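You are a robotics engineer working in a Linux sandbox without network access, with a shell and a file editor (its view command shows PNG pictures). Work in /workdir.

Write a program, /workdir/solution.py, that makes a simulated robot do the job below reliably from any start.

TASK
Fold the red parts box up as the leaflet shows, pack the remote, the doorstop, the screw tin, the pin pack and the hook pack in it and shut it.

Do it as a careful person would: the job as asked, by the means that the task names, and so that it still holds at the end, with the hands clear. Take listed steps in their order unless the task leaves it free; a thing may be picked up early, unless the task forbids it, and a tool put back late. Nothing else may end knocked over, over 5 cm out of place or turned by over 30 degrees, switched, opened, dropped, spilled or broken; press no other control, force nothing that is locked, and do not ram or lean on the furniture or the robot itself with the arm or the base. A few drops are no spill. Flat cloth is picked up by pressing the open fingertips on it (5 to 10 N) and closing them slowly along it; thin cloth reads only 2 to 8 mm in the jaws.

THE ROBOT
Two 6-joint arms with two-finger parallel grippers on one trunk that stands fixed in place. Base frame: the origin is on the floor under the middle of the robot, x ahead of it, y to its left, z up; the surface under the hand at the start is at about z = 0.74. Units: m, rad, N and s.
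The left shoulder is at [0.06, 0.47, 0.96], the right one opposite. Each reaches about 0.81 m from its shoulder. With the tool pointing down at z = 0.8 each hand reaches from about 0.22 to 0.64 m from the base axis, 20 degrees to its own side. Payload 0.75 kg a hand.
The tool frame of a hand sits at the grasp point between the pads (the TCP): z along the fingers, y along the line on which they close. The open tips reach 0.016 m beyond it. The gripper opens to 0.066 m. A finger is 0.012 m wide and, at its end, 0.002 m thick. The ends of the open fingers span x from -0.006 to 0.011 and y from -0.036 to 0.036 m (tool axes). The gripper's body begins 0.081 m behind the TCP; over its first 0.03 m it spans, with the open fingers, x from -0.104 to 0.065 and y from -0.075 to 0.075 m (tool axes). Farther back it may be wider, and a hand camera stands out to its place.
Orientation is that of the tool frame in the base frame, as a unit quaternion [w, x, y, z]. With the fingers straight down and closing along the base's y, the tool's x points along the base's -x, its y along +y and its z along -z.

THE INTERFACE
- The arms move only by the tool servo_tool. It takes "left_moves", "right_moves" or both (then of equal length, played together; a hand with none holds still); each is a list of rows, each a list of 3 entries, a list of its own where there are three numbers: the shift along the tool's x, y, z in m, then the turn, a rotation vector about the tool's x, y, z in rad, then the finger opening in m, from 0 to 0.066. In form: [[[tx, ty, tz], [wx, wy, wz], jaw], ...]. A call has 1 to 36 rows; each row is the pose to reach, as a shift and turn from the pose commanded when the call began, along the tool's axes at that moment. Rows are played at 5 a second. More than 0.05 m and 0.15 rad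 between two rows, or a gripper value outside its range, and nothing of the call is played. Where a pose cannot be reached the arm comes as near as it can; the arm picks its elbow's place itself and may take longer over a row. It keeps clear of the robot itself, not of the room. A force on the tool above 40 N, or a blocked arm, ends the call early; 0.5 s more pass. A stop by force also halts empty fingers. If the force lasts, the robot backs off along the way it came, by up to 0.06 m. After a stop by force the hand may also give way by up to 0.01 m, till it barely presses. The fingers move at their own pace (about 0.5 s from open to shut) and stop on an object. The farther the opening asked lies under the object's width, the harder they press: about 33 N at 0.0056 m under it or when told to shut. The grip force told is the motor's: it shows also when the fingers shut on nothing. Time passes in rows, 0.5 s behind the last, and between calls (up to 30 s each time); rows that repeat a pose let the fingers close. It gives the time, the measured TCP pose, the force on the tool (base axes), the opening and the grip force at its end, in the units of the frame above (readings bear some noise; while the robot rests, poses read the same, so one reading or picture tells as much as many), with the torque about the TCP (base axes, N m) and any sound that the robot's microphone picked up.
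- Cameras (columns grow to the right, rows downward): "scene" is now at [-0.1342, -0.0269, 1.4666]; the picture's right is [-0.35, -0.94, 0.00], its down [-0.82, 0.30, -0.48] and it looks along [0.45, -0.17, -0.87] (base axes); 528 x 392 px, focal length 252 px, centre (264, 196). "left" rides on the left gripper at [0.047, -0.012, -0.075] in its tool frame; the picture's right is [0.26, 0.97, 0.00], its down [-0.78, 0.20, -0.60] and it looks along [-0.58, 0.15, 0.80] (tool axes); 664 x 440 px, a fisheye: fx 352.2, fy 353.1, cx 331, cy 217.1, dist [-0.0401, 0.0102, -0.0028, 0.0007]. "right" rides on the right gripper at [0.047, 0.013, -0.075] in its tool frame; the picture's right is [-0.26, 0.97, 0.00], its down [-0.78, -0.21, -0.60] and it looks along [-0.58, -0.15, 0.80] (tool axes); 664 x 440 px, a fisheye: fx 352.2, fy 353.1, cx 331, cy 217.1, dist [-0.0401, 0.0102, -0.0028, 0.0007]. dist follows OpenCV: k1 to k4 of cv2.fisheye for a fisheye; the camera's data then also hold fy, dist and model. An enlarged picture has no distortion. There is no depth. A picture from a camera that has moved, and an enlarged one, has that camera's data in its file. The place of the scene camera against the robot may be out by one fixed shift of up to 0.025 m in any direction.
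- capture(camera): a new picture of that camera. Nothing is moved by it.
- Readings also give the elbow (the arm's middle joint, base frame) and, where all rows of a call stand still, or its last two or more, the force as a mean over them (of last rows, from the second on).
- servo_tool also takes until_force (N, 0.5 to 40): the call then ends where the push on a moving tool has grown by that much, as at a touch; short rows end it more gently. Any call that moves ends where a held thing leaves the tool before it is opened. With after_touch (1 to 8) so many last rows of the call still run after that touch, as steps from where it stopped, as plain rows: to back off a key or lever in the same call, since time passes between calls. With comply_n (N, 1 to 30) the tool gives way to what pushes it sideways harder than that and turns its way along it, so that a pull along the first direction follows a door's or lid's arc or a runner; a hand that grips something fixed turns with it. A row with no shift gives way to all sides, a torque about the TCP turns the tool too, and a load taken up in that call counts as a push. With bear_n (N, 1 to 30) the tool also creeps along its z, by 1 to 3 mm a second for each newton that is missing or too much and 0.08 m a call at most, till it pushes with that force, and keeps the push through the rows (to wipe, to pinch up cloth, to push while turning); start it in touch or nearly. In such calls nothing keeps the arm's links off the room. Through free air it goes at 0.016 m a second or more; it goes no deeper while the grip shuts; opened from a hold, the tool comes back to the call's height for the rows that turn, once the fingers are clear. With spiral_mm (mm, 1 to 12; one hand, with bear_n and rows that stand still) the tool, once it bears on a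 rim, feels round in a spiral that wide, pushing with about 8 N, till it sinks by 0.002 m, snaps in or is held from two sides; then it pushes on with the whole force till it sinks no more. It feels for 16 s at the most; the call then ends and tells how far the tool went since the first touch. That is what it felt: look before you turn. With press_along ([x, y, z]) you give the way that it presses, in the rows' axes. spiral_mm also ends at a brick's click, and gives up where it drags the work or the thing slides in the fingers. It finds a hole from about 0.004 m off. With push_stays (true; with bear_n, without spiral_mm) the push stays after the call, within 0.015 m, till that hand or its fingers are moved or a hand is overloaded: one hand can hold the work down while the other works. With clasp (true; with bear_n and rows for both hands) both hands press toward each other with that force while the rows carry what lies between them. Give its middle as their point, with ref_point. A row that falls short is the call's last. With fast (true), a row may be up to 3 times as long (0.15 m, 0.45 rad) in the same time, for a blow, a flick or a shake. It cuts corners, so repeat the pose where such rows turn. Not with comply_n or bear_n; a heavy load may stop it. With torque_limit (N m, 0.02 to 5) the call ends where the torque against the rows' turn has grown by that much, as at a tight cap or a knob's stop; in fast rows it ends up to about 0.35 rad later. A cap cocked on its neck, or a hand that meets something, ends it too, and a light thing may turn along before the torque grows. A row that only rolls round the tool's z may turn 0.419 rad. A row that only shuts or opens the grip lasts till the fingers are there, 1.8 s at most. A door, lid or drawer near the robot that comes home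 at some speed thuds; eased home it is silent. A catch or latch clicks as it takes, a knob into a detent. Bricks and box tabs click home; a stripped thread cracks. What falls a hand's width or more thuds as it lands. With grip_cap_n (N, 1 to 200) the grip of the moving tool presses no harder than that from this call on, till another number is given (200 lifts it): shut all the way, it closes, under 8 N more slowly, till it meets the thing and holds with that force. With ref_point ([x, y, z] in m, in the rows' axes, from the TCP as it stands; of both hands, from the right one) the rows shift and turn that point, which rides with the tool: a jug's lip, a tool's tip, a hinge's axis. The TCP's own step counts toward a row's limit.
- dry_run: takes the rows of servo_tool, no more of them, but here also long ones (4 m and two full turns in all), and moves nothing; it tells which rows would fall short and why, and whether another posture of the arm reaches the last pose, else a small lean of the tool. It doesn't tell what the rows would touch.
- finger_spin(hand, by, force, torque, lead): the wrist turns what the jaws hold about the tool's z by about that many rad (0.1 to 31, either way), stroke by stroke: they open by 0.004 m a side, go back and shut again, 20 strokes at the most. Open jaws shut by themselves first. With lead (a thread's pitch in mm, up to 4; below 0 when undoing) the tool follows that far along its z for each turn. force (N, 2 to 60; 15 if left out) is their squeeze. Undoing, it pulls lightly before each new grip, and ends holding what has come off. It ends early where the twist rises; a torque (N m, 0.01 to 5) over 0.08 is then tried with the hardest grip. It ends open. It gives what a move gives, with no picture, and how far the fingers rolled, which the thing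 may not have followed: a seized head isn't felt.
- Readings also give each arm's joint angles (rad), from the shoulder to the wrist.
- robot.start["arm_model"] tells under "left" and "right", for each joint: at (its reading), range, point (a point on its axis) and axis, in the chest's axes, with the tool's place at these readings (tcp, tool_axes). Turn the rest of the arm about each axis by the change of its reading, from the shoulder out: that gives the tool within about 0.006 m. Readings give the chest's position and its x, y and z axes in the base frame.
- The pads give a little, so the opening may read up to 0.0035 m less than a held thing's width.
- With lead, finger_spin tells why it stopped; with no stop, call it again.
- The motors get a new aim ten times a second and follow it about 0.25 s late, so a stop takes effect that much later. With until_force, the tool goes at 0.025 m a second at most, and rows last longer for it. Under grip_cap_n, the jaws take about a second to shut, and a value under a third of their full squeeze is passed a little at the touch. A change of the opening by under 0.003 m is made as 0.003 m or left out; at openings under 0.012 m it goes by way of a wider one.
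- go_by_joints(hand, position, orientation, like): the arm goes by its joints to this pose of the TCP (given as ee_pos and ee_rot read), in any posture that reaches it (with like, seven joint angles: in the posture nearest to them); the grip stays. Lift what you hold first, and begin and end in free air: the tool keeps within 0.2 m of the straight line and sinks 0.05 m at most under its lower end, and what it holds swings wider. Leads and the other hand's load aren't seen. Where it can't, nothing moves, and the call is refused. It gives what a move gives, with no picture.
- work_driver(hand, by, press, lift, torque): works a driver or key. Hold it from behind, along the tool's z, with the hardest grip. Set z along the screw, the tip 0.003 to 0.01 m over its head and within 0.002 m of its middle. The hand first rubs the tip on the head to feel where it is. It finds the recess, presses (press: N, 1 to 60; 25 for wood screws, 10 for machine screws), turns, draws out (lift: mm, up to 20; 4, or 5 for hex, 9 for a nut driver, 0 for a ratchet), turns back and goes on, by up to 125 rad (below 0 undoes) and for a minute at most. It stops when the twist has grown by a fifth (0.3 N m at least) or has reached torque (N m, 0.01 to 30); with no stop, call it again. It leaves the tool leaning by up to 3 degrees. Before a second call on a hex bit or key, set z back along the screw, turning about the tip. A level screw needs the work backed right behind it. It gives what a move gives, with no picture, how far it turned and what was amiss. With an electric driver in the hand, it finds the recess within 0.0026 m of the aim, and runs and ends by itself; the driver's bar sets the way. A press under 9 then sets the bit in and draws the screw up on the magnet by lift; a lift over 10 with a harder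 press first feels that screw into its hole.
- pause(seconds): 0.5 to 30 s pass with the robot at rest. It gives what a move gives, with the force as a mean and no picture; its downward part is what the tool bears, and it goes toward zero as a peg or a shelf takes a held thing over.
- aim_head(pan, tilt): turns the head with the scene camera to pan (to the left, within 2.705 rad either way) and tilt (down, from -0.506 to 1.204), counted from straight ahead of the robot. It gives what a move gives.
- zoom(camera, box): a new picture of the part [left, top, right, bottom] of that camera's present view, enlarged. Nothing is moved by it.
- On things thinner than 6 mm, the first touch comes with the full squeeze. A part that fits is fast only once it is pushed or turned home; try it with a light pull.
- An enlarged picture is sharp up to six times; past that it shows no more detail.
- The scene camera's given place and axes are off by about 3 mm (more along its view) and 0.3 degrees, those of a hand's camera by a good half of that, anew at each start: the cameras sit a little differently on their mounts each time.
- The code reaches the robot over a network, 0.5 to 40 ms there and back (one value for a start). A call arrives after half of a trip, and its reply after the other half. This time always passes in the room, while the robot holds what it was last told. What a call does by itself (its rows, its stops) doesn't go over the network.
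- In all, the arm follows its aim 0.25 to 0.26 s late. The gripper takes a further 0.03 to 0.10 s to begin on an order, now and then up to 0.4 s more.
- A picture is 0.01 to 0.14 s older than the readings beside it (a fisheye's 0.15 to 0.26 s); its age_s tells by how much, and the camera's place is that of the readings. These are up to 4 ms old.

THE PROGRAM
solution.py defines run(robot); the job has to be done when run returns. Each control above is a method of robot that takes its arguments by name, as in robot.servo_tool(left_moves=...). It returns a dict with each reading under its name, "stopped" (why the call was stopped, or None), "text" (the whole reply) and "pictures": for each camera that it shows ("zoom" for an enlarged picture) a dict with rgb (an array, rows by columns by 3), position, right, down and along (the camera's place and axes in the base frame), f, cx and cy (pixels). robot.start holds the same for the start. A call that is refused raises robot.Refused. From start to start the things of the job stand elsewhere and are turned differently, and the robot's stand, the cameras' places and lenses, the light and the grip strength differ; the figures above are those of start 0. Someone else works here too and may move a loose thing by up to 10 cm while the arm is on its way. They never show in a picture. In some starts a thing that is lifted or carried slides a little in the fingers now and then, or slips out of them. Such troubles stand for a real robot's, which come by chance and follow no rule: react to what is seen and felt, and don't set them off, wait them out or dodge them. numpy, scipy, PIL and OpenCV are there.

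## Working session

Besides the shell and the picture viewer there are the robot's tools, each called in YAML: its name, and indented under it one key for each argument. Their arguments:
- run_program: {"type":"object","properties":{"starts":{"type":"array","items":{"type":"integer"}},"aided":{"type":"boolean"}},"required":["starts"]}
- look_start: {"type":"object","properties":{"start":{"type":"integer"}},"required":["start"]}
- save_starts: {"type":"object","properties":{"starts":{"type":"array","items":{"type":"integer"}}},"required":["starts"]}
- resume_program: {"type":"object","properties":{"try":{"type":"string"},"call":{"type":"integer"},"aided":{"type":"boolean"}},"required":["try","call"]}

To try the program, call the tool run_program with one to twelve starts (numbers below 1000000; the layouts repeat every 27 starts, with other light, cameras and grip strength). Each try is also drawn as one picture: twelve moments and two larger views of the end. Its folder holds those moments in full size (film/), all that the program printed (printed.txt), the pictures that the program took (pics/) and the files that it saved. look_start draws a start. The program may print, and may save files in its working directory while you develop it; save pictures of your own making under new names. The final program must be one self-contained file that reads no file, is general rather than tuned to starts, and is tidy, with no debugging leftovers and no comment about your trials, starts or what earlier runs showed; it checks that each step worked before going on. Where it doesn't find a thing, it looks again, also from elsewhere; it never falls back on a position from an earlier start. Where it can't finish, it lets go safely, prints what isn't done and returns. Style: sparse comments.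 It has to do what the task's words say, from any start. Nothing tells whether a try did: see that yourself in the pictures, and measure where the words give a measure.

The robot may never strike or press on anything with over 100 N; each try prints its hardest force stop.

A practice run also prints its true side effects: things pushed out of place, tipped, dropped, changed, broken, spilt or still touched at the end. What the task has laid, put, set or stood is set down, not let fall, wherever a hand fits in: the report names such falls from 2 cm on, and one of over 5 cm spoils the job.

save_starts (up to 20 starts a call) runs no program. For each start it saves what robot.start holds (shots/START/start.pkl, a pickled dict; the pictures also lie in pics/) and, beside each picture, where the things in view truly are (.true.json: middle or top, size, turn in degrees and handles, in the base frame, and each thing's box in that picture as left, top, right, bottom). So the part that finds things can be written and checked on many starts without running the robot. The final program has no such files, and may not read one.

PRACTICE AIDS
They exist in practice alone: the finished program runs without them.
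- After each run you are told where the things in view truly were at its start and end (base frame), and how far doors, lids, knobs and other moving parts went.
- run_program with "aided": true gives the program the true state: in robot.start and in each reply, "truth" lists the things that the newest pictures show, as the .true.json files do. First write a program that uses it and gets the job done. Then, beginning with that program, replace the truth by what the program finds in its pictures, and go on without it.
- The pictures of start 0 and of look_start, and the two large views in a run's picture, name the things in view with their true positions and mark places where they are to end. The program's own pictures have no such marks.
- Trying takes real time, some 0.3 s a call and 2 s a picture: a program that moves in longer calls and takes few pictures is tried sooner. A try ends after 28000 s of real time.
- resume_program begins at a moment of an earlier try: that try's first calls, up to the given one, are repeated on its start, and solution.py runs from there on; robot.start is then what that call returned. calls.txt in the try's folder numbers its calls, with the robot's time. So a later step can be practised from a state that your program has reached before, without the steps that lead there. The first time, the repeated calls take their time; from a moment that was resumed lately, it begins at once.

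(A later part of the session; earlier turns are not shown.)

run_program:
  starts: [0,9,10,13]
  aided: true

```text
start 0: the program ran to its end; ended at 1320 s after 821 calls; force stops 0; side effects: none; picture: runs/076_start0/film.png
truly, at the start (base frame, m): red parts box middle [0.371, -0.194, 0.741], turned 179.0 degrees; remote middle [0.322, 0.057, 0.749], turned 100.0 degrees; red parts box inside top [0.371, -0.196, 0.743], turned 179.0 degrees; doorstop middle [0.388, 0.147, 0.751], turned 12.0 degrees; screw tin middle [0.625, 0.1, 0.75], turned -81.0 degrees; pin pack middle [0.607, -0.073, 0.75], turned 15.0 degrees; hook pack middle [0.515, 0.073, 0.75], turned 151.0 degrees; top hub middle [0.33, 0.24, 0.756], turned 90.0 degrees; new brake middle [0.44, 0.24, 0.756], turned 90.0 degrees; red parts box inner wall middle [0.372, -0.017, 0.741], turned to -0.0 degrees (shut 90.0, open 0.0); narrow film roll middle [0.54, 0.24, 0.79], turned 90.0 degrees; red parts box wall top middle [0.372, -0.046, 0.741], turned to -0.0 degrees (shut 90.0, open 0.0); tension knob middle [0.33, 0.33, 0.752], turned 90.0 degrees; red parts box right side middle [0.242, -0.193, 0.741], turned to 0.0 degrees (shut 90.0, open 0.0); red parts box front wall middle [0.372, -0.076, 0.741], turned to -0.0 degrees (shut 90.0, open 0.0); red parts box right front ear middle [0.244, -0.076, 0.741], turned to -0.0 degrees (shut 90.0, open 0.0)
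truly, at the end (base frame, m): red parts box middle [0.394, -0.184, 0.741], turned -180.0 degrees; remote middle [0.45, -0.194, 0.752], turned 0.0 degrees; red parts box inside top [0.394, -0.186, 0.743], turned -180.0 degrees; doorstop middle [0.391, -0.158, 0.754], turned -90.0 degrees; screw tin middle [0.398, -0.24, 0.753], turned 168.0 degrees; pin pack middle [0.338, -0.15, 0.753], turned -1.0 degrees; hook pack middle [0.339, -0.228, 0.753], turned -180.0 degrees; worn brake middle [0.33, 0.425, 0.756], turned 90.0 degrees; red parts box lid flap middle [0.394, -0.509, 0.762], turned to 69.4 degrees (shut 90.0, open 0.0); tension knob middle [0.33, 0.33, 0.752], turned 90.0 degrees; red parts box right lid wing middle [0.297, -0.419, 0.762], turned to 89.3 degrees (shut 90.0, open 0.0); top hub middle [0.33, 0.24, 0.756], turned 90.0 degrees; film dispenser stand middle [0.455, 0.375, 0.817], turned -90.0 degrees; red parts box lid middle [0.394, -0.415, 0.741], turned to -0.0 degrees (shut 90.0, open 0.0); red parts box left lid wing middle [0.49, -0.419, 0.762], turned to 92.4 degrees (shut 90.0, open 0.0); new brake middle [0.44, 0.24, 0.756], turned 90.0 degrees
truly, parts that move: red parts box inner wall turns from 90 (shut) to 0 (open) degrees: -0 at the start, -0 to 154.7 on the way, 98.9 at the end; red parts box wall top turns from 90 (shut) to 0 (open) degrees: -0 at the start, -0.1 to 80.4 on the way, 80.2 at the end; red parts box right side turns from 90 (shut) to 0 (open) degrees: 0 at the start, 0 to 140.9 on the way, 88.6 at the end; red parts box front wall turns from 90 (shut) to 0 (open) degrees: -0 at the start, -1.4 to 90.9 on the way, 89.5 at the end; red parts box right front ear turns from 90 (shut) to 0 (open) degrees: -0 at the start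, -12.9 to 156.3 on the way, 89.8 at the end; red parts box back wall turns from 90 (shut) to 0 (open) degrees: -0 at the start, -0.8 to 0.3 on the way, 0 at the end; red parts box right back ear turns from 90 (shut) to 0 (open) degrees: 0 at the start, -12.9 to 156.2 on the way, 89.6 at the end; red parts box lid flap turns from 90 (shut) to 0 (open) degrees: 0 at the start, 0 to 121.5 on the way, 69.4 at the end
3.1] w 0.0649 0.1
grip     t=1236 r tip [337.4  20.8 745.5] off [0.9 4.7 1.5] rot [ 0.9 -0.3  0.1] F [-2.3 -3.9  2.5] w 0.0415 8.6
set      t=1245 r tip [ 335.1 -213.6  747.6] off [1.2 0.3 1.6] rot [-0.  -0.1 -0.1] F [ 0.5 -0.1 11.5] w 0.0415 9.3
   TRUE hook pack [0.344, -0.228, 0.754] 180.0 0
   locate 0.94 [ 0.386 -0.178] 0.2 near=86 nbe=91 far=87 fbe=90 | T [0.396, -0.184, 0.741] 0/0 fw=92 flap=69 nw=89
   found remote 0.75 None
   found doorstop 1.0 (array([ 0.384, -0.152,  0.743]), -90)
   found screw tin 1.0 (array([ 0.389, -0.233,  0.743]), -6)
   found pin pack 0.95 (array([ 0.601, -0.063,  0.74 ]), 105)
   found hook pack 1.0 (array([ 0.332, -0.222,  0.743]), 91)
   relay cost 5.1 jaw 0.066
PLAN pin pack right
   hand sees pin pack 0.8 [-3.  0.  0.] 0.0 z [ 0.2   0.5  -0.84]
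down     t=1265 r tip [600.4 -57.2 750.4] off [1.3 0.8 1.8] rot [ 0.4 -0.2 -0.1] F [3.4 2.1 7. ] w 0.0636 0.0
grip     t=1269 r tip [599.3 -57.9 749. ] off [0.2 0.2 0.4] rot [0.5 0.2 0.2] F [-13.4  -7.2   4.4] w 0.0439 7.2
set      t=1279 r tip [326.7  12.3 750.4] off [ 1.6 -0.2  2.8] rot [ 0.  -0.2 -0.3] F [ -9.2 -11.    3.9] w 0.0425 8.2
   TRUE pin pack [0.344, 0.004, 0.751] 73.0 1
   locate 0.94 [ 0.386 -0.178] 0.2 near=86 nbe=91 far=87 fbe=89 | T [0.396, -0.184, 0.741] 0/0 fw=92 flap=69 nw=89
   found remote 0.75 None
   found doorstop 1.0 (array([ 0.384, -0.152,  0.743]), -89)
   found screw tin 1.0 (array([ 0.389, -0.234,  0.743]), -6)
   found pin pack 0.97 (array([0.332, 0.011, 0.74 ]), 165)
   found hook pack 0.93 (array([ 0.331, -0.222,  0.743]), 91)
PLAN pin pack right
   hand sees pin pack 0.84 [ 1.  -0.5  0. ] -1.2 z [ 0.  0. -1.]
down     t=1297 r tip [330.2  11.4 744.8] off [1.1 0.3 0.8] rot [ 0.1 -0.1  0.1] F [-0.2  1.4  2.9] w 0.0636 0.1
grip     t=1301 r tip [330.   10.9 742.8] off [ 0.8 -0.1 -1.2] rot [0.1 0.1 0.2] F [ 6.  10.9  5.4] w 0.0394 7.8
set      t=1311 r tip [ 330.7 -140.8  745.5] off [ 0.1 -0.5 -0.5] rot [-0.1  0.1 -0.3] F [-0.9 -2.3  3.5] w 0.0394 7.4
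   TRUE pin pack [0.34, -0.15, 0.753] -1.0 0
   locate 0.95 [ 0.383 -0.178] 0.6 near=86 nbe=91 far=87 fbe=89 | T [0.394, -0.184, 0.741] 0/0 fw=92 flap=69 nw=89
   found remote 0.75 None
   found doorstop 0.97 (array([ 0.382, -0.152,  0.743]), -89)
   found screw tin 1.0 (array([ 0.388, -0.233,  0.743]), -6)
   found pin pack 0.93 (array([ 0.328, -0.144,  0.743]), 89)
   found hook pack 0.96 (array([ 0.33 , -0.222,  0.743]), 92)
Given up: not found: remote. Not done: pack the things, shut the lid.

start 9: the program ran to its end; ended at 1530 s after 977 calls; force stops 2, the hardest at 40 N; side effects: none; picture: runs/076_start9/film.png
truly, at the start (base frame, m): red parts box middle [0.452, -0.162, 0.741], turned 177.0 degrees; remote middle [0.342, 0.126, 0.749], turned -99.0 degrees; red parts box inside top [0.451, -0.164, 0.743], turned 177.0 degrees; doorstop middle [0.421, 0.231, 0.751], turned 108.0 degrees; screw tin middle [0.49, 0.11, 0.75], turned 139.0 degrees; pin pack middle [0.613, 0.073, 0.75], turned -112.0 degrees; hook pack middle [0.581, 0.186, 0.75], turned -59.0 degrees; red parts box right front ear middle [0.329, -0.039, 0.741], turned to -0.0 degrees (shut 90.0, open 0.0); top hub middle [0.33, 0.34, 0.756], turned 90.0 degrees; new brake middle [0.44, 0.34, 0.756], turned 90.0 degrees; red parts box right side middle [0.324, -0.156, 0.741], turned to 0.0 degrees (shut 90.0, open 0.0); red parts box front wall middle [0.457, -0.044, 0.741], turned to -0.0 degrees (shut 90.0, open 0.0); narrow film roll middle [0.54, 0.34, 0.79], turned 90.0 degrees; red parts box wall top middle [0.459, -0.014, 0.741], turned to -0.0 degrees (shut 90.0, open 0.0); red parts box inner wall middle [0.46, 0.015, 0.741], turned to -0.0 degrees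 (shut 90.0, open 0.0); tension knob middle [0.33, 0.43, 0.752], turned 90.0 degrees
truly, at the end (base frame, m): red parts box inside top [0.38, -0.177, 0.743], turned 179.0 degrees; hook pack middle [0.327, -0.216, 0.753], turned 179.0 degrees; tension knob middle [0.33, 0.43, 0.752], turned 90.0 degrees; top hub middle [0.33, 0.34, 0.756], turned 90.0 degrees; worn brake middle [0.33, 0.525, 0.756], turned 90.0 degrees; new brake middle [0.44, 0.34, 0.756], turned 90.0 degrees; film dispenser stand middle [0.455, 0.475, 0.817], turned -90.0 degrees; narrow film roll middle [0.54, 0.34, 0.79], turned 90.0 degrees
truly, parts that move: red parts box right front ear turns from 90 (shut) to 0 (open) degrees: -0 at the start, -17.1 to 156 on the way, 89.6 at the end; red parts box right side turns from 90 (shut) to 0 (open) degrees: 0 at the start, 0 to 142.4 on the way, 88.6 at the end; red parts box front wall turns from 90 (shut) to 0 (open) degrees: -0 at the start, -1.1 to 92.7 on the way, 89.6 at the end; red parts box wall top turns from 90 (shut) to 0 (open) degrees: -0 at the start, -0.2 to 80.4 on the way, 80.2 at the end; red parts box inner wall turns from 90 (shut) to 0 (open) degrees: -0 at the start, -0 to 155.1 on the way, 98.9 at the end; red parts box right back ear turns from 90 (shut) to 0 (open) degrees: 0 at the start, -17 to 155.5 on the way, 90.1 at the end; red parts box lid flap turns from 90 (shut) to 0 (open) degrees: 0 at the start, 0 to 117 on the way, 85.5 at the end; red parts box right lid wing turns from 90 (shut) to 0 (open) degrees: 0 at the start, 0 to 157.2 on the way, 91 at the end
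top=80
   tuck [68.  91.3  2.5] 1.0 [-1.7 -1.  -1.3]       [0.379, -0.177, 0.741] -1/0 back=90 fbe=90 ffe=90 flap=88 front=90 inner=99 lid=69 nbe=90 top=80
   tuck [ 68.  100.6   3.4] -0.9 [-3.6 -2.1 -0.5]       [0.379, -0.176, 0.741] -1/0 back=90 fbe=90 flap=104 front=90 inner=99 lid=69 nbe=90 nfe=90 top=80
   tuck [ 68.  110.    3.6] -2.2 [-3.3 -3.4  1.7]       [0.379, -0.176, 0.741] -1/0 back=90 fbe=90 flap=117 front=90 inner=99 lid=69 nbe=90 nfe=90 top=80
   tuck [ 68.  110.    2.7] -2.5 [-3.2 -3.7  1.7]       [0.379, -0.176, 0.741] -1/0 back=90 fbe=90 flap=117 front=90 inner=99 lid=69 nbe=90 nfe=90 top=80
   tuck [ 72.  110.    1.6] 0.3 [-3.3 -0.7 -0.2]       [0.379, -0.176, 0.741] -1/0 back=90 fbe=90 ffe=90 flap=111 front=90 inner=99 lid=73 nbe=90 top=80
   tuck [ 76.  110.    1.4] 0.6 [-3.1 -0.9  0.3]       [0.379, -0.176, 0.741] -1/0 back=90 fbe=90 ffe=90 flap=109 front=90 inner=99 lid=78 nbe=90 top=80
   tuck [ 79.  110.    1.3] 1.5 [-2.7 -0.4 -0. ]       [0.38, -0.175, 0.741] -1/0 back=88 fbe=90 flap=106 front=90 inner=99 lid=82 nbe=90 nfe=90 top=80
eased    t=1502 l tip [ 3.9 72.3 74.1] off [ 0.9 -0.6  2.3] rot [-0.3 -0.2  0.1] F [-8.3 11.3  1.8] w 0.0281 0.0
       [0.38, -0.175, 0.741] -1/0 back=89 fbe=90 ffe=90 flap=95 front=90 inner=99 lid=82 nbe=90 top=80
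on lid   t=1508 r tip [10.6 25.8 76.5] off [ 0.6 -1.3 -0.3] rot [-0.1 -0.  -0.3] F [-6.9 -5.6  3.9] w 0.0499 0.0
       [0.38, -0.175, 0.741] -1/0 far=89 ffe=90 fw=90 flap=92 front=90 inner=99 lid=84 nfe=90 top=80
press    t=1511 r tip [10.3 26.6 72. ] off [ 0.3 -1.1 -1.7] rot [-0.1 -0.1  0.2] F [-2.9 -2.4  4.8] w 0.0501 0.0
       [0.38, -0.175, 0.741] -1/0 far=89 ffe=90 fw=90 flap=91 front=90 inner=99 lid=86 nw=91 top=80
press    t=1512 r tip [10.3 27.3 66.6] off [ 0.3 -1.1 -1.7] rot [-0.2 -0.   0.2] F [-4.1 -1.9  5.7] w 0.0501 0.8
       [0.38, -0.175, 0.741] -1/0 far=89 ffe=90 fw=90 flap=90 front=90 inner=99 lid=89 nw=91 top=80
press    t=1513 r tip [10.5 28.3 60.8] off [ 0.5 -0.7 -2.2] rot [-0.2 -0.2  0.3] F [ 1.5 -0.1  5.6] w 0.0503 0.1
       [0.38, -0.175, 0.741] -1/0 far=89 ffe=90 fw=90 flap=89 front=90 inner=99 lid=91 nw=91 top=80
press    t=1514 r tip [10.3 28.6 55.7] off [ 0.3 -0.7 -1.9] rot [-0.1 -0.1  0. ] F [-2.4 -1.6  4.9] w 0.0499 0.0
       [0.38, -0.175, 0.741] -1/0 far=89 ffe=90 fw=90 flap=87 front=90 inner=99 lid=93 nfe=90 top=80
   locate 0.82 [ 0.387 -0.173] -0.5 back=87 lid=94 near=86 nbe=90 far=90 fbe=89 | T [0.38, -0.175, 0.741] -1/0 
CHECKPOINT shut_box call 977

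start 10: the program ran to its end; ended at 164 s after 117 calls; force stops 0; side effects: none; picture: runs/076_start10/film.png
truly, at the start (base frame, m): red parts box middle [0.356, -0.216, 0.741], turned 167.0 degrees; remote middle [0.293, 0.172, 0.749], turned -17.0 degrees; red parts box inside top [0.356, -0.217, 0.743], turned 167.0 degrees; doorstop middle [0.582, 0.17, 0.751], turned -54.0 degrees; screw tin middle [0.379, 0.085, 0.75], turned 68.0 degrees; pin pack middle [0.447, 0.21, 0.75], turned -157.0 degrees; hook pack middle [0.49, 0.029, 0.75], turned 15.0 degrees; narrow film roll middle [0.49, 0.29, 0.79], turned 90.0 degrees; top hub middle [0.28, 0.29, 0.756], turned 90.0 degrees; new brake middle [0.39, 0.29, 0.756], turned 90.0 degrees; tension knob middle [0.28, 0.38, 0.752], turned 90.0 degrees; red parts box right front ear middle [0.259, -0.072, 0.741], turned to -0.0 degrees (shut 90.0, open 0.0); red parts box right side middle [0.232, -0.186, 0.741], turned to 0.0 degrees (shut 90.0, open 0.0); film dispenser stand middle [0.405, 0.425, 0.817], turned -90.0 degrees; red parts box front wall middle [0.383, -0.101, 0.741], turned to -0.0 degrees (shut 90.0, open 0.0); red parts box wall top middle [0.39, -0.072, 0.741], turned to -0.0 degrees (shut 90.0, open 0.0)
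truly, at the end (base frame, m): red parts box middle [0.272, -0.211, 0.742], turned 174.0 degrees; remote middle [0.293, 0.172, 0.749], turned -17.0 degrees; red parts box inside top [0.272, -0.212, 0.743], turned 174.0 degrees; doorstop middle [0.582, 0.17, 0.751], turned -54.0 degrees; screw tin middle [0.379, 0.085, 0.75], turned 68.0 degrees; pin pack middle [0.447, 0.21, 0.75], turned -157.0 degrees; hook pack middle [0.49, 0.029, 0.75], turned 15.0 degrees; tension knob middle [0.28, 0.38, 0.752], turned 90.0 degrees; worn brake middle [0.28, 0.475, 0.756], turned 90.0 degrees; red parts box lid flap middle [0.236, -0.549, 0.742], turned to 0.0 degrees (shut 90.0, open 0.0); top hub middle [0.28, 0.29, 0.756], turned 90.0 degrees; film dispenser stand middle [0.405, 0.425, 0.817], turned -90.0 degrees; red parts box left lid wing middle [0.364, -0.457, 0.742], turned to 0.0 degrees (shut 90.0, open 0.0); red parts box lid middle [0.248, -0.441, 0.741], turned to 0.0 degrees (shut 90.0, open 0.0); new brake middle [0.39, 0.29, 0.756], turned 90.0 degrees; narrow film roll middle [0.49, 0.29, 0.79], turned 90.0 degrees
truly, parts that move: red parts box right front ear turns from 90 (shut) to 0 (open) degrees: -0 at the start, -0 to -0 on the way, -0 at the end; red parts box right side turns from 90 (shut) to 0 (open) degrees: 0 at the start, 0 to 0 on the way, -0 at the end; red parts box front wall turns from 90 (shut) to 0 (open) degrees: -0 at the start, -0 to -0 on the way, 0 at the end; red parts box wall top turns from 90 (shut) to 0 (open) degrees: -0 at the start, -0 to -0 on the way, -0 at the end; red parts box inner wall turns from 90 (shut) to 0 (open) degrees: -0 at the start, -0 to -0 on the way, 0 at the end; red parts box lid flap turns from 90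 (shut) to 0 (open) degrees: 0 at the start, 0 to 0 on the way, 0 at the end; red parts box lid turns from 90 (shut) to 0 (open) degrees: 0 at the start, 0 to 0 on the way, 0 at the end; red parts box left lid wing turns from 90 (shut) to 0 (open) degrees: 0 at the start, 0 to 0 on the way, 0 at the end
B [ 0.353  -0.2147] -13.077931744636938 9 [0.2 0.4 0.3 0.3 0.4 0.2] [  0.  -3.   3.   6.  15. -62.   0.   0.  -1.   1.  -0. -16.  -0.  -0.  -1.  -1.   3.   0.  -4. -12. -15. -14.]
B [ 0.3533 -0.2175] -13.36098387933923 17 [0.2 0.4 0.6 0.3 0.3 0.2] [ -8.  -9.   3.  38.   7. -36.  -0.  -0.   0.   5.  -1.   9.   1.   1.  -1.  -2.  -3.   1.  12.   8.  -9. -22.]
CHECKPOINT survey call 58
STEP the far is not up 0 t=60
flip -1 0
   locate 0.99 [ 0.353 -0.218] -13.3  | T [0.356, -0.216, 0.741] -13/0 
touch                  anchor [  2.8 -10.    2.3] rot [ 0.1 -0.7 -0.4] Fz 28.7 w 0.0654 0.0 | [0.356, -0.216, 0.741] -13/0 
pinch -2.5 0 0.0602    anchor [ 2.9 -8.7  2.4] rot [ 0.2 -0.6 -0.3] Fz 15.5 w 0.0621 10.0 | [0.358, -0.216, 0.741] -13/0 
want 47/36/0.0572      anchor [  3.3 -10.3   2.3] rot [-0.1  0.2 -0.1] Fz 24.3 w 0.057 9.3 | [0.357, -0.216, 0.741] -13/0 far=44
pinch -1.0 17 0.0590   anchor [  2.  -12.    2.3] rot [-0.3 -0.4  0.7] Fz 17.1 w 0.0561 7.7 | [0.354, -0.215, 0.741] -13/0 far=18
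want 63/36/0.0522      anchor [  1.6 -11.8   2.1] rot [-0.3 -0.   0.5] Fz 23.6 w 0.051 5.1 | [0.354, -0.215, 0.741] -13/0 far=61
pinch -1.0 25 0.0557   anchor [  1.2 -12.4   2.3] rot [-0.4 -0.3  0.3] Fz 20.2 w 0.051 8.3 | [0.353, -0.214, 0.741] -13/0 far=28
   pry stopped: the edge sticks
   locate 0.98 [ 0.347 -0.216] -13.1 far=48 | T [0.351, -0.214, 0.742] -13/0 
STEP the far is not up 1 t=92
STEP the box is not in place 0 t=92
   locate 0.98 [ 0.347 -0.216] -13.1  | T [0.351, -0.214, 0.742] -13/0 far=28
   locate 0.97 [ 0.307 -0.212] -9.2 far=51 | T [0.311, -0.211, 0.742] -9/0 
STEP the box is not in place 1 t=109
   locate 0.97 [ 0.307 -0.212] -9.2  | T [0.311, -0.211, 0.742] -9/0 far=26
   locate 0.96 [ 0.276 -0.212] -6.0 far=49 | T [0.279, -0.21, 0.742] -6/0 
STEP the box is not in place 2 t=126
   locate 0.97 [ 0.275 -0.212] -6.0  | T [0.279, -0.21, 0.742] -6/0 far=24
   locate 0.95 [ 0.269 -0.212] -6.2 far=51 | T [0.272, -0.211, 0.742] -6/0 
STEP the box is not in place 3 t=145
   locate 0.95 [ 0.269 -0.212] -6.2  | T [0.272, -0.211, 0.742] -6/0 far=22
   locate 0.94 [ 0.269 -0.212] -6.2 far=51 | T [0.272, -0.211, 0.742] -6/0 
Given up: the box is not in place. Not done: fold the sides up, fold the ears in, lock the front wall, fold the wings and the flap, pack the things, shut the lid.

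start 13: the program ran to its end; ended at 1558 s after 950 calls; force stops 0; side effects: none; picture: runs/076_start13/film.png
truly, at the start (base frame, m): red parts box middle [0.445, -0.2, 0.741], turned -171.0 degrees; remote middle [0.354, 0.087, 0.749], turned -68.0 degrees; red parts box inside top [0.445, -0.201, 0.743], turned -171.0 degrees; doorstop middle [0.452, 0.225, 0.751], turned -2.0 degrees; screw tin middle [0.318, 0.218, 0.75], turned -68.0 degrees; pin pack middle [0.649, 0.207, 0.75], turned 161.0 degrees; hook pack middle [0.54, 0.141, 0.75], turned 48.0 degrees; top hub middle [0.33, 0.34, 0.756], turned 90.0 degrees; new brake middle [0.44, 0.34, 0.756], turned 90.0 degrees; narrow film roll middle [0.54, 0.34, 0.79], turned 90.0 degrees; red parts box right front ear middle [0.299, -0.105, 0.741], turned to -0.0 degrees (shut 90.0, open 0.0); red parts box inner wall middle [0.416, -0.025, 0.741], turned to -0.0 degrees (shut 90.0, open 0.0); tension knob middle [0.33, 0.43, 0.752], turned 90.0 degrees; red parts box wall top middle [0.421, -0.054, 0.741], turned to -0.0 degrees (shut 90.0, open 0.0); red parts box front wall middle [0.426, -0.083, 0.741], turned to -0.0 degrees (shut 90.0, open 0.0); red parts box right side middle [0.319, -0.221, 0.741], turned to 0.0 degrees (shut 90.0, open 0.0)
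truly, at the end (base frame, m): red parts box middle [0.394, -0.173, 0.741], turned 180.0 degrees; red parts box inside top [0.394, -0.175, 0.743], turned 180.0 degrees; hook pack middle [0.339, -0.21, 0.753], turned 0.0 degrees; tension knob middle [0.33, 0.43, 0.752], turned 90.0 degrees; top hub middle [0.33, 0.34, 0.756], turned 90.0 degrees; worn brake middle [0.33, 0.525, 0.756], turned 90.0 degrees; new brake middle [0.44, 0.34, 0.756], turned 90.0 degrees; film dispenser stand middle [0.455, 0.475, 0.817], turned -90.0 degrees; narrow film roll middle [0.54, 0.34, 0.79], turned 90.0 degrees
truly, parts that move: red parts box right front ear turns from 90 (shut) to 0 (open) degrees: -0 at the start, -15.7 to 155.8 on the way, 89.6 at the end; red parts box inner wall turns from 90 (shut) to 0 (open) degrees: -0 at the start, -0 to 155.1 on the way, 98.9 at the end; red parts box wall top turns from 90 (shut) to 0 (open) degrees: -0 at the start, -0.2 to 82.1 on the way, 80.2 at the end; red parts box front wall turns from 90 (shut) to 0 (open) degrees: -0 at the start, -1.6 to 90.5 on the way, 89.5 at the end; red parts box right side turns from 90 (shut) to 0 (open) degrees: 0 at the start, 0 to 142 on the way, 88.8 at the end; red parts box right lid wing turns from 90 (shut) to 0 (open) degrees: 0 at the start, 0 to 160.7 on the way, 94.9 at the end; red parts box lid flap turns from 90 (shut) to 0 (open) degrees: 0 at the start, 0 to 120.8 on the way, 87.9 at the end; red parts box lid turns from 90 (shut) to 0 (open) degrees: 0 at the start, -0.9 to 92.2 on the way, 92.2 at the end
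 lid=69 nbe=90 top=80
   tuck [68.  90.8  2.1] 0.6 [-1.3 -1.2 -2.8]       [0.393, -0.174, 0.741] 0/0 back=90 fbe=90 ffe=90 flap=91 front=90 inner=99 lid=69 nbe=90 top=80
   tuck [ 68.  100.4   2.8] -1.1 [-3.7 -2.2 -3.3]       [0.393, -0.173, 0.741] 0/0 back=90 fbe=90 flap=106 front=90 inner=99 lid=69 nbe=90 nfe=90 top=80
   tuck [ 68.  110.    3.1] -1.7 [-3.4 -2.9 -1.4]       [0.393, -0.173, 0.741] 0/0 back=90 fbe=90 flap=116 front=90 inner=99 lid=69 nbe=90 nfe=90 top=80
   tuck [ 68.  110.    2.3] -1.8 [-3.4 -2.9 -1.4]       [0.393, -0.173, 0.741] 0/0 back=90 fbe=90 flap=116 front=90 inner=99 lid=69 nbe=90 nfe=90 top=80
   tuck [ 72.  110.    1.4] -1.3 [-3.3 -2.6  0. ]       [0.393, -0.173, 0.741] 0/0 back=90 fbe=90 flap=114 front=90 inner=99 lid=73 nbe=90 nfe=90 top=80
   tuck [ 76.  110.    0.7] 0.3 [-2.3 -1.2  0.2]       [0.394, -0.173, 0.741] 0/0 back=90 fbe=90 ffe=90 flap=110 front=90 inner=99 lid=77 nbe=90 top=80
   tuck [ 79.  110.    0.5] 1.3 [-2.2 -1.3  0.5]       [0.394, -0.173, 0.741] 0/0 back=88 fbe=90 ffe=90 flap=107 front=90 inner=99 lid=82 nbe=90 top=80
eased    t=1530 l tip [ 3.4 72.6 70.1] off [ 0.4 -0.3 -1.7] rot [-0.1 -0.1 -0.1] F [-9.7 11.9  2.2] w 0.0287 0.1
       [0.394, -0.173, 0.741] 0/0 back=90 fbe=90 ffe=90 flap=95 front=90 inner=99 lid=83 nbe=90 top=80
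on lid   t=1535 r tip [11.6 27.1 78. ] off [1.6 0.  1.2] rot [ 0.2 -0.3  0. ] F [-1.2 -1.8  3.7] w 0.0504 0.1
       [0.394, -0.173, 0.741] 0/0 far=89 ffe=90 fw=90 flap=94 front=90 inner=99 lid=83 nfe=90 top=80
press    t=1539 r tip [10.1 27.  71.1] off [ 0.1 -0.7 -2.6] rot [-0.1  0.1  0.1] F [-2.  -2.6  5.5] w 0.0504 0.1
       [0.394, -0.173, 0.741] 0/0 far=89 ffe=90 fw=90 flap=94 front=90 inner=99 lid=84 nw=95 top=80
press    t=1540 r tip [10.3 27.6 66.4] off [ 0.3 -0.8 -2. ] rot [-0.1  0.1  0.1] F [-1.6 -1.3  5.2] w 0.0504 0.1
       [0.394, -0.173, 0.741] 0/0 far=89 ffe=90 fw=90 flap=93 front=90 inner=99 lid=86 nw=95 top=80
press    t=1541 r tip [10.7 28.3 62.1] off [ 0.7 -0.7 -0.9] rot [ 0.  -0.1  0. ] F [2.1 0.5 5.4] w 0.0504 0.2
       [0.394, -0.173, 0.741] 0/0 far=89 ffe=90 fw=90 flap=91 front=90 inner=99 lid=88 nw=95 top=80
press    t=1542 r tip [10.2 28.1 56.2] off [ 0.2 -1.2 -1.4] rot [ 0.   0.1 -0.1] F [1.3 0.4 5. ] w 0.0504 0.1
       [0.394, -0.173, 0.741] 0/0 far=89 ffe=90 fw=90 flap=89 front=90 inner=99 lid=91 nw=95 top=80
   locate 0.93 [ 0.391 -0.176] -0.5 back=89 lid=94 near=88 nbe=90 far=90 fbe=89 | T [0.394, -0.173, 0.741] 0/0 
CHECKPOINT shut_box call 950
```

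```bash
cd /workdir; python3 sumry.py 076_start0 076_start9 076_start13 | tr '\n' ' ' | sed 's/=====/\n=====/g'; echo; grep "found remote" runs/07[06]*/printed.txt | awk '{print $1,$4}' | tr '\n' ' ' | sed 's#runs/##g;s#/printed.txt:##g'; ls runs/076_start0/pics | tail -12; ls runs/076_start10/pics | tail
```

```text
===== 076_start0  CK survey call 58  61s far/up#0 0.96 [the edge sticks] 0.96  93s far/up#1 0.95 0.95  121s far/up#2  121s box/in place#0 0.94 0.98 0.98 0.98  160s far/up#3 0.97 0.97  182s near/up#0  182s box/in place#0 0.98 0.98 0.98 [the edge sticks] 0.98  239s near/up#1 0.96 0.94  277s near/up#2 0.86 0.99  CK raise_sides call 183  301s box/in place#0 0.98 0.99  318s near back ear/in#0 0.95 0.97  348s far back ear/in#0 0.96  373s far front ear/in#0 0.94  399s near front ear/in#0 0.93 [the box has moved] 0.93  410s near front ear/in#1  410s box/in place#0 0.94 0.94 0.94 0.94  CK fold_ears call 255  464s inner/up#0 0.95 [the box has moved] 0.94  469s inner/up#1 0.93 [the edge sticks] 0.95  502s inner/up#2 0.97 [the edge sticks] 0.96  535s inner/up#3 0.97 0.94  558s inner/up#4 0.97 0.94  585s front/up#0 0.97 [the edge sticks] 0.94  616s front/up#1 0.96 0.94  CK front call 355 0.94 0.88 0.97  CK lock_front call 391  728s flap/up#0  728s box/in place#0 0.9 0.94 0.94 0.93  785s far wing/up#0 0.94 0.87 fw=48(T60)  825s far wing/up#1 0.88 0.87 fw=58(T66)  847s far wing/up#2 0.88 0.88  872s near wing/up#0  872s box/in place#0 0.88 0.96 0.89 [the edge sticks] 0.96  923s near wing/up#1 0.9 0.95  956s near wing/up#2  956s box/in place#0 0.94 0.96 0.95 0.96  CK fold_lid_edges call 528  996s box/in place#0 0.95 0.94 0.94  PLAN remote right 0.94  PLAN doorstop left 0.94  PLAN doorstop right 0.94  PLAN screw tin left 0.94  PLAN screw tin right 0.94  PLAN hook pack left 0.94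  PLAN hook pack right 0.94  PLAN pin pack right 0.94  PLAN pin pack right 0.95  Given up: not found: remote. Not done: pack the things, shut the lid. 
===== 076_start9  CK survey call 58  59s near/up#0 0.99 [the edge sticks] 0.99  92s near/up#1 0.99 0.96  123s near/up#2  123s box/in place#0 0.95 0.95 0.83 0.99  165s far/up#0  165s box/in place#0 0.99 0.99 0.99 [the edge sticks] 0.99  214s far/up#1 0.99 1.0  243s far/up#2 0.99 0.99  CK raise_sides call 171  267s near back ear/in#0 0.97 0.99  298s far back ear/in#0 0.98  323s far front ear/in#0 0.96  349s near front ear/in#0 0.95 [the box has moved] 0.95  360s near front ear/in#1  360s box/in place#0 0.95 0.96 0.97 0.96  CK fold_ears call 233  412s inner/up#0 0.98 [the box has moved] 0.96  417s inner/up#1 0.96 [the edge sticks] 0.96  451s inner/up#2 0.97 [the edge sticks] 0.96  483s inner/up#3 0.98 0.96  512s inner/up#4 0.98 0.95  537s front/up#0 0.97 [the edge sticks] 0.96  567s front/up#1 0.97 [the edge sticks] 0.96  598s front/up#2 0.97 0.95  CK front call 343 0.95 0.89 0.97  CK lock_front call 380  698s flap/up#0  698s box/in place#0 0.9 0.96 0.96 [the edge slipped] 0.96  734s flap/up#1 0.96 0.89  780s far wing/up#0  780s box/in place#0 0.9 0.96 0.96 [the edge sticks] 0.89 fw=30(T35)  827s far wing/up#1 0.89 0.89 fw=57(T62)  858s far wing/up#2 0.89 0.89  883s near wing/up#0  883s box/in place#0 0.91 0.97 0.97 [STOP 498 servo_tool stopped in row 4 (right hand): the force on the tool passed its limit ] [stopped in row 4 (right hand): the force on the tool passed ] 0.97  914s near wing/up#1 0.97 [the edge sticks] 0.97  943s near wing/up#2 0.97 0.97  973s near wing/up#3  973s box/in place#0 0.96 0.96 0.96 0.97  CK fold_lid_edges call 556  1016s box/in place#0 0.96 0.96 0.96  PLAN remote left 0.96  PLAN remote right 0.96  PLAN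 remote left 0.96  PLAN remote right 0.96  PLAN doorstop left 0.96  PLAN doorstop right 0.96  PLAN screw tin left 0.96  PLAN screw tin right [STOP 766 servo_tool stopped in row 1 (right hand): the force on the tool passed its limit ] 0.96  PLAN pin pack left 0.96  PLAN pin pack right 0.96  PLAN hook pack left 0.96  PLAN hook pack right 0.95  CK pack_box call 908  1410s back wall/up#0 0.95 0.96  CK raised call 925  1455s lid/shut#0 0.96 0.65 0.82  CK held call 936 0.82  CK shut_box call 977 
===== 076_start13  CK survey call 58  61s near/up#0 0.99 [the edge sticks] 0.99  94s near/up#1 0.99 0.98  133s near/up#2  133s box/in place#0 0.98 0.97 0.93 0.99  174s far/up#0  174s box/in place#0 0.97 0.99 0.99 [the edge slipped] 0.99  212s far/up#1 0.99 [the edge sticks] 0.99  244s far/up#2 0.99 0.99  276s far/up#3 1.0 0.99  CK raise_sides call 187  299s near back ear/in#0 0.98 0.98  330s far back ear/in#0 0.97  355s far front ear/in#0 0.95  380s near front ear/in#0 0.96 [the box has moved] 0.96  392s near front ear/in#1  392s box/in place#0 0.97 0.97 0.97 0.96  CK fold_ears call 249  446s inner/up#0 0.96 [the box has moved] 0.96  451s inner/up#1 0.96 [the edge sticks] 0.97  484s inner/up#2 0.98 [the edge sticks] 0.96  518s inner/up#3 0.98 0.96  547s inner/up#4 0.98 0.95  572s front/up#0 0.97 [the edge slipped] 0.96  593s front/up#1  593s box/in place#0 0.96 0.95 0.97 [the edge sticks] 0.96  638s front/up#2 0.97 0.95  CK front call 368 0.95 0.92 0.96  CK lock_front call 403  747s flap/up#0  747s box/in place#0 0.86 0.95 0.95 [the edge slipped] 0.89  784s flap/up#1 0.88 [the edge slipped] 0.9  805s flap/up#2 0.9 [the edge sticks] 0.95  836s flap/up#3  836s box/in place#0 0.88 0.95 0.94 0.89  884s far wing/up#0 0.89 [the edge sticks] 0.91  916s far wing/up#1 0.91 0.92  947s far wing/up#2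 0.92 0.94  972s near wing/up#0  972s box/in place#0 0.95 0.97 0.9 [the edge slipped] 0.98  1009s near wing/up#1 0.91 0.95  1053s near wing/up#2  1053s box/in place#0 0.92 0.9 nw=70(T62) 0.88 0.97  1093s near wing/up#3 0.97 0.97  CK fold_lid_edges call 605  1117s box/in place#0 0.93 0.96 0.96  PLAN remote right 0.89  PLAN doorstop left 0.89  PLAN doorstop right 0.89  PLAN screw tin left 0.89  PLAN screw tin right 0.89  PLAN pin pack left 0.89  PLAN pin pack right 0.89  PLAN hook pack left 0.9  PLAN hook pack right 0.89  CK pack_box call 881  1437s back wall/up#0 0.95 0.89  CK raised call 898  1482s lid/shut#0 0.9 0.89  CK held call 908 0.93  CK shut_box call 950 
070_start2 1.0 070_start2 1.0 070_start2 0.95 070_start2 0.81 070_start2 0.81 070_start2 0.84 070_start2 0.84 070_start2 0.82 070_start2 0.83 070_start2 0.83 070_start6 1.0 070_start6 0.99 070_start6 1.0 070_start6 0.98 070_start6 0.99 070_start6 0.99 070_start6 1.0 070_start6 0.99 070_start6 0.98 070_start6 0.95 070_start7 0.93 070_start7 1.0 070_start7 0.96 070_start7 0.98 070_start7 0.94 070_start7 0.94 070_start7 0.94 070_start7 0.94 070_start7 0.95 070_start7 0.95 070_start7 0.92 070_start7 0.93 076_start0 0.98 076_start0 0.75 076_start0 0.77 076_start0 0.75 076_start0 0.75 076_start0 0.75 076_start0 0.75 076_start0 0.75 076_start0 0.75 076_start0 0.75 076_start13 1.0 076_start13 0.92 076_start13 0.92 076_start13 0.84 076_start13 0.81 076_start13 0.83 076_start13 0.87 076_start13 0.81 076_start13 0.87 076_start13 0.83 076_start9 1.0 076_start9 0.98 076_start9 1.0 076_start9 0.98 076_start9 0.91 076_start9 0.89 076_start9 0.76 076_start9 0.76 076_start9 0.81 076_start9 0.77 076_start9 0.76 076_start9 0.79 076_start9 0.76 879_zoom.json
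879_zoom.png
880_zoom.json
880_zoom.png
881_zoom.json
881_zoom.png
882_zoom.json
882_zoom.png
883_zoom.json
883_zoom.png
884_zoom.json
884_zoom.png
116_zoom.json
116_zoom.png
119_zoom.json
119_zoom.png
128_zoom.json
128_zoom.png
131_zoom.json
131_zoom.png
141_zoom.json
141_zoom.png
```

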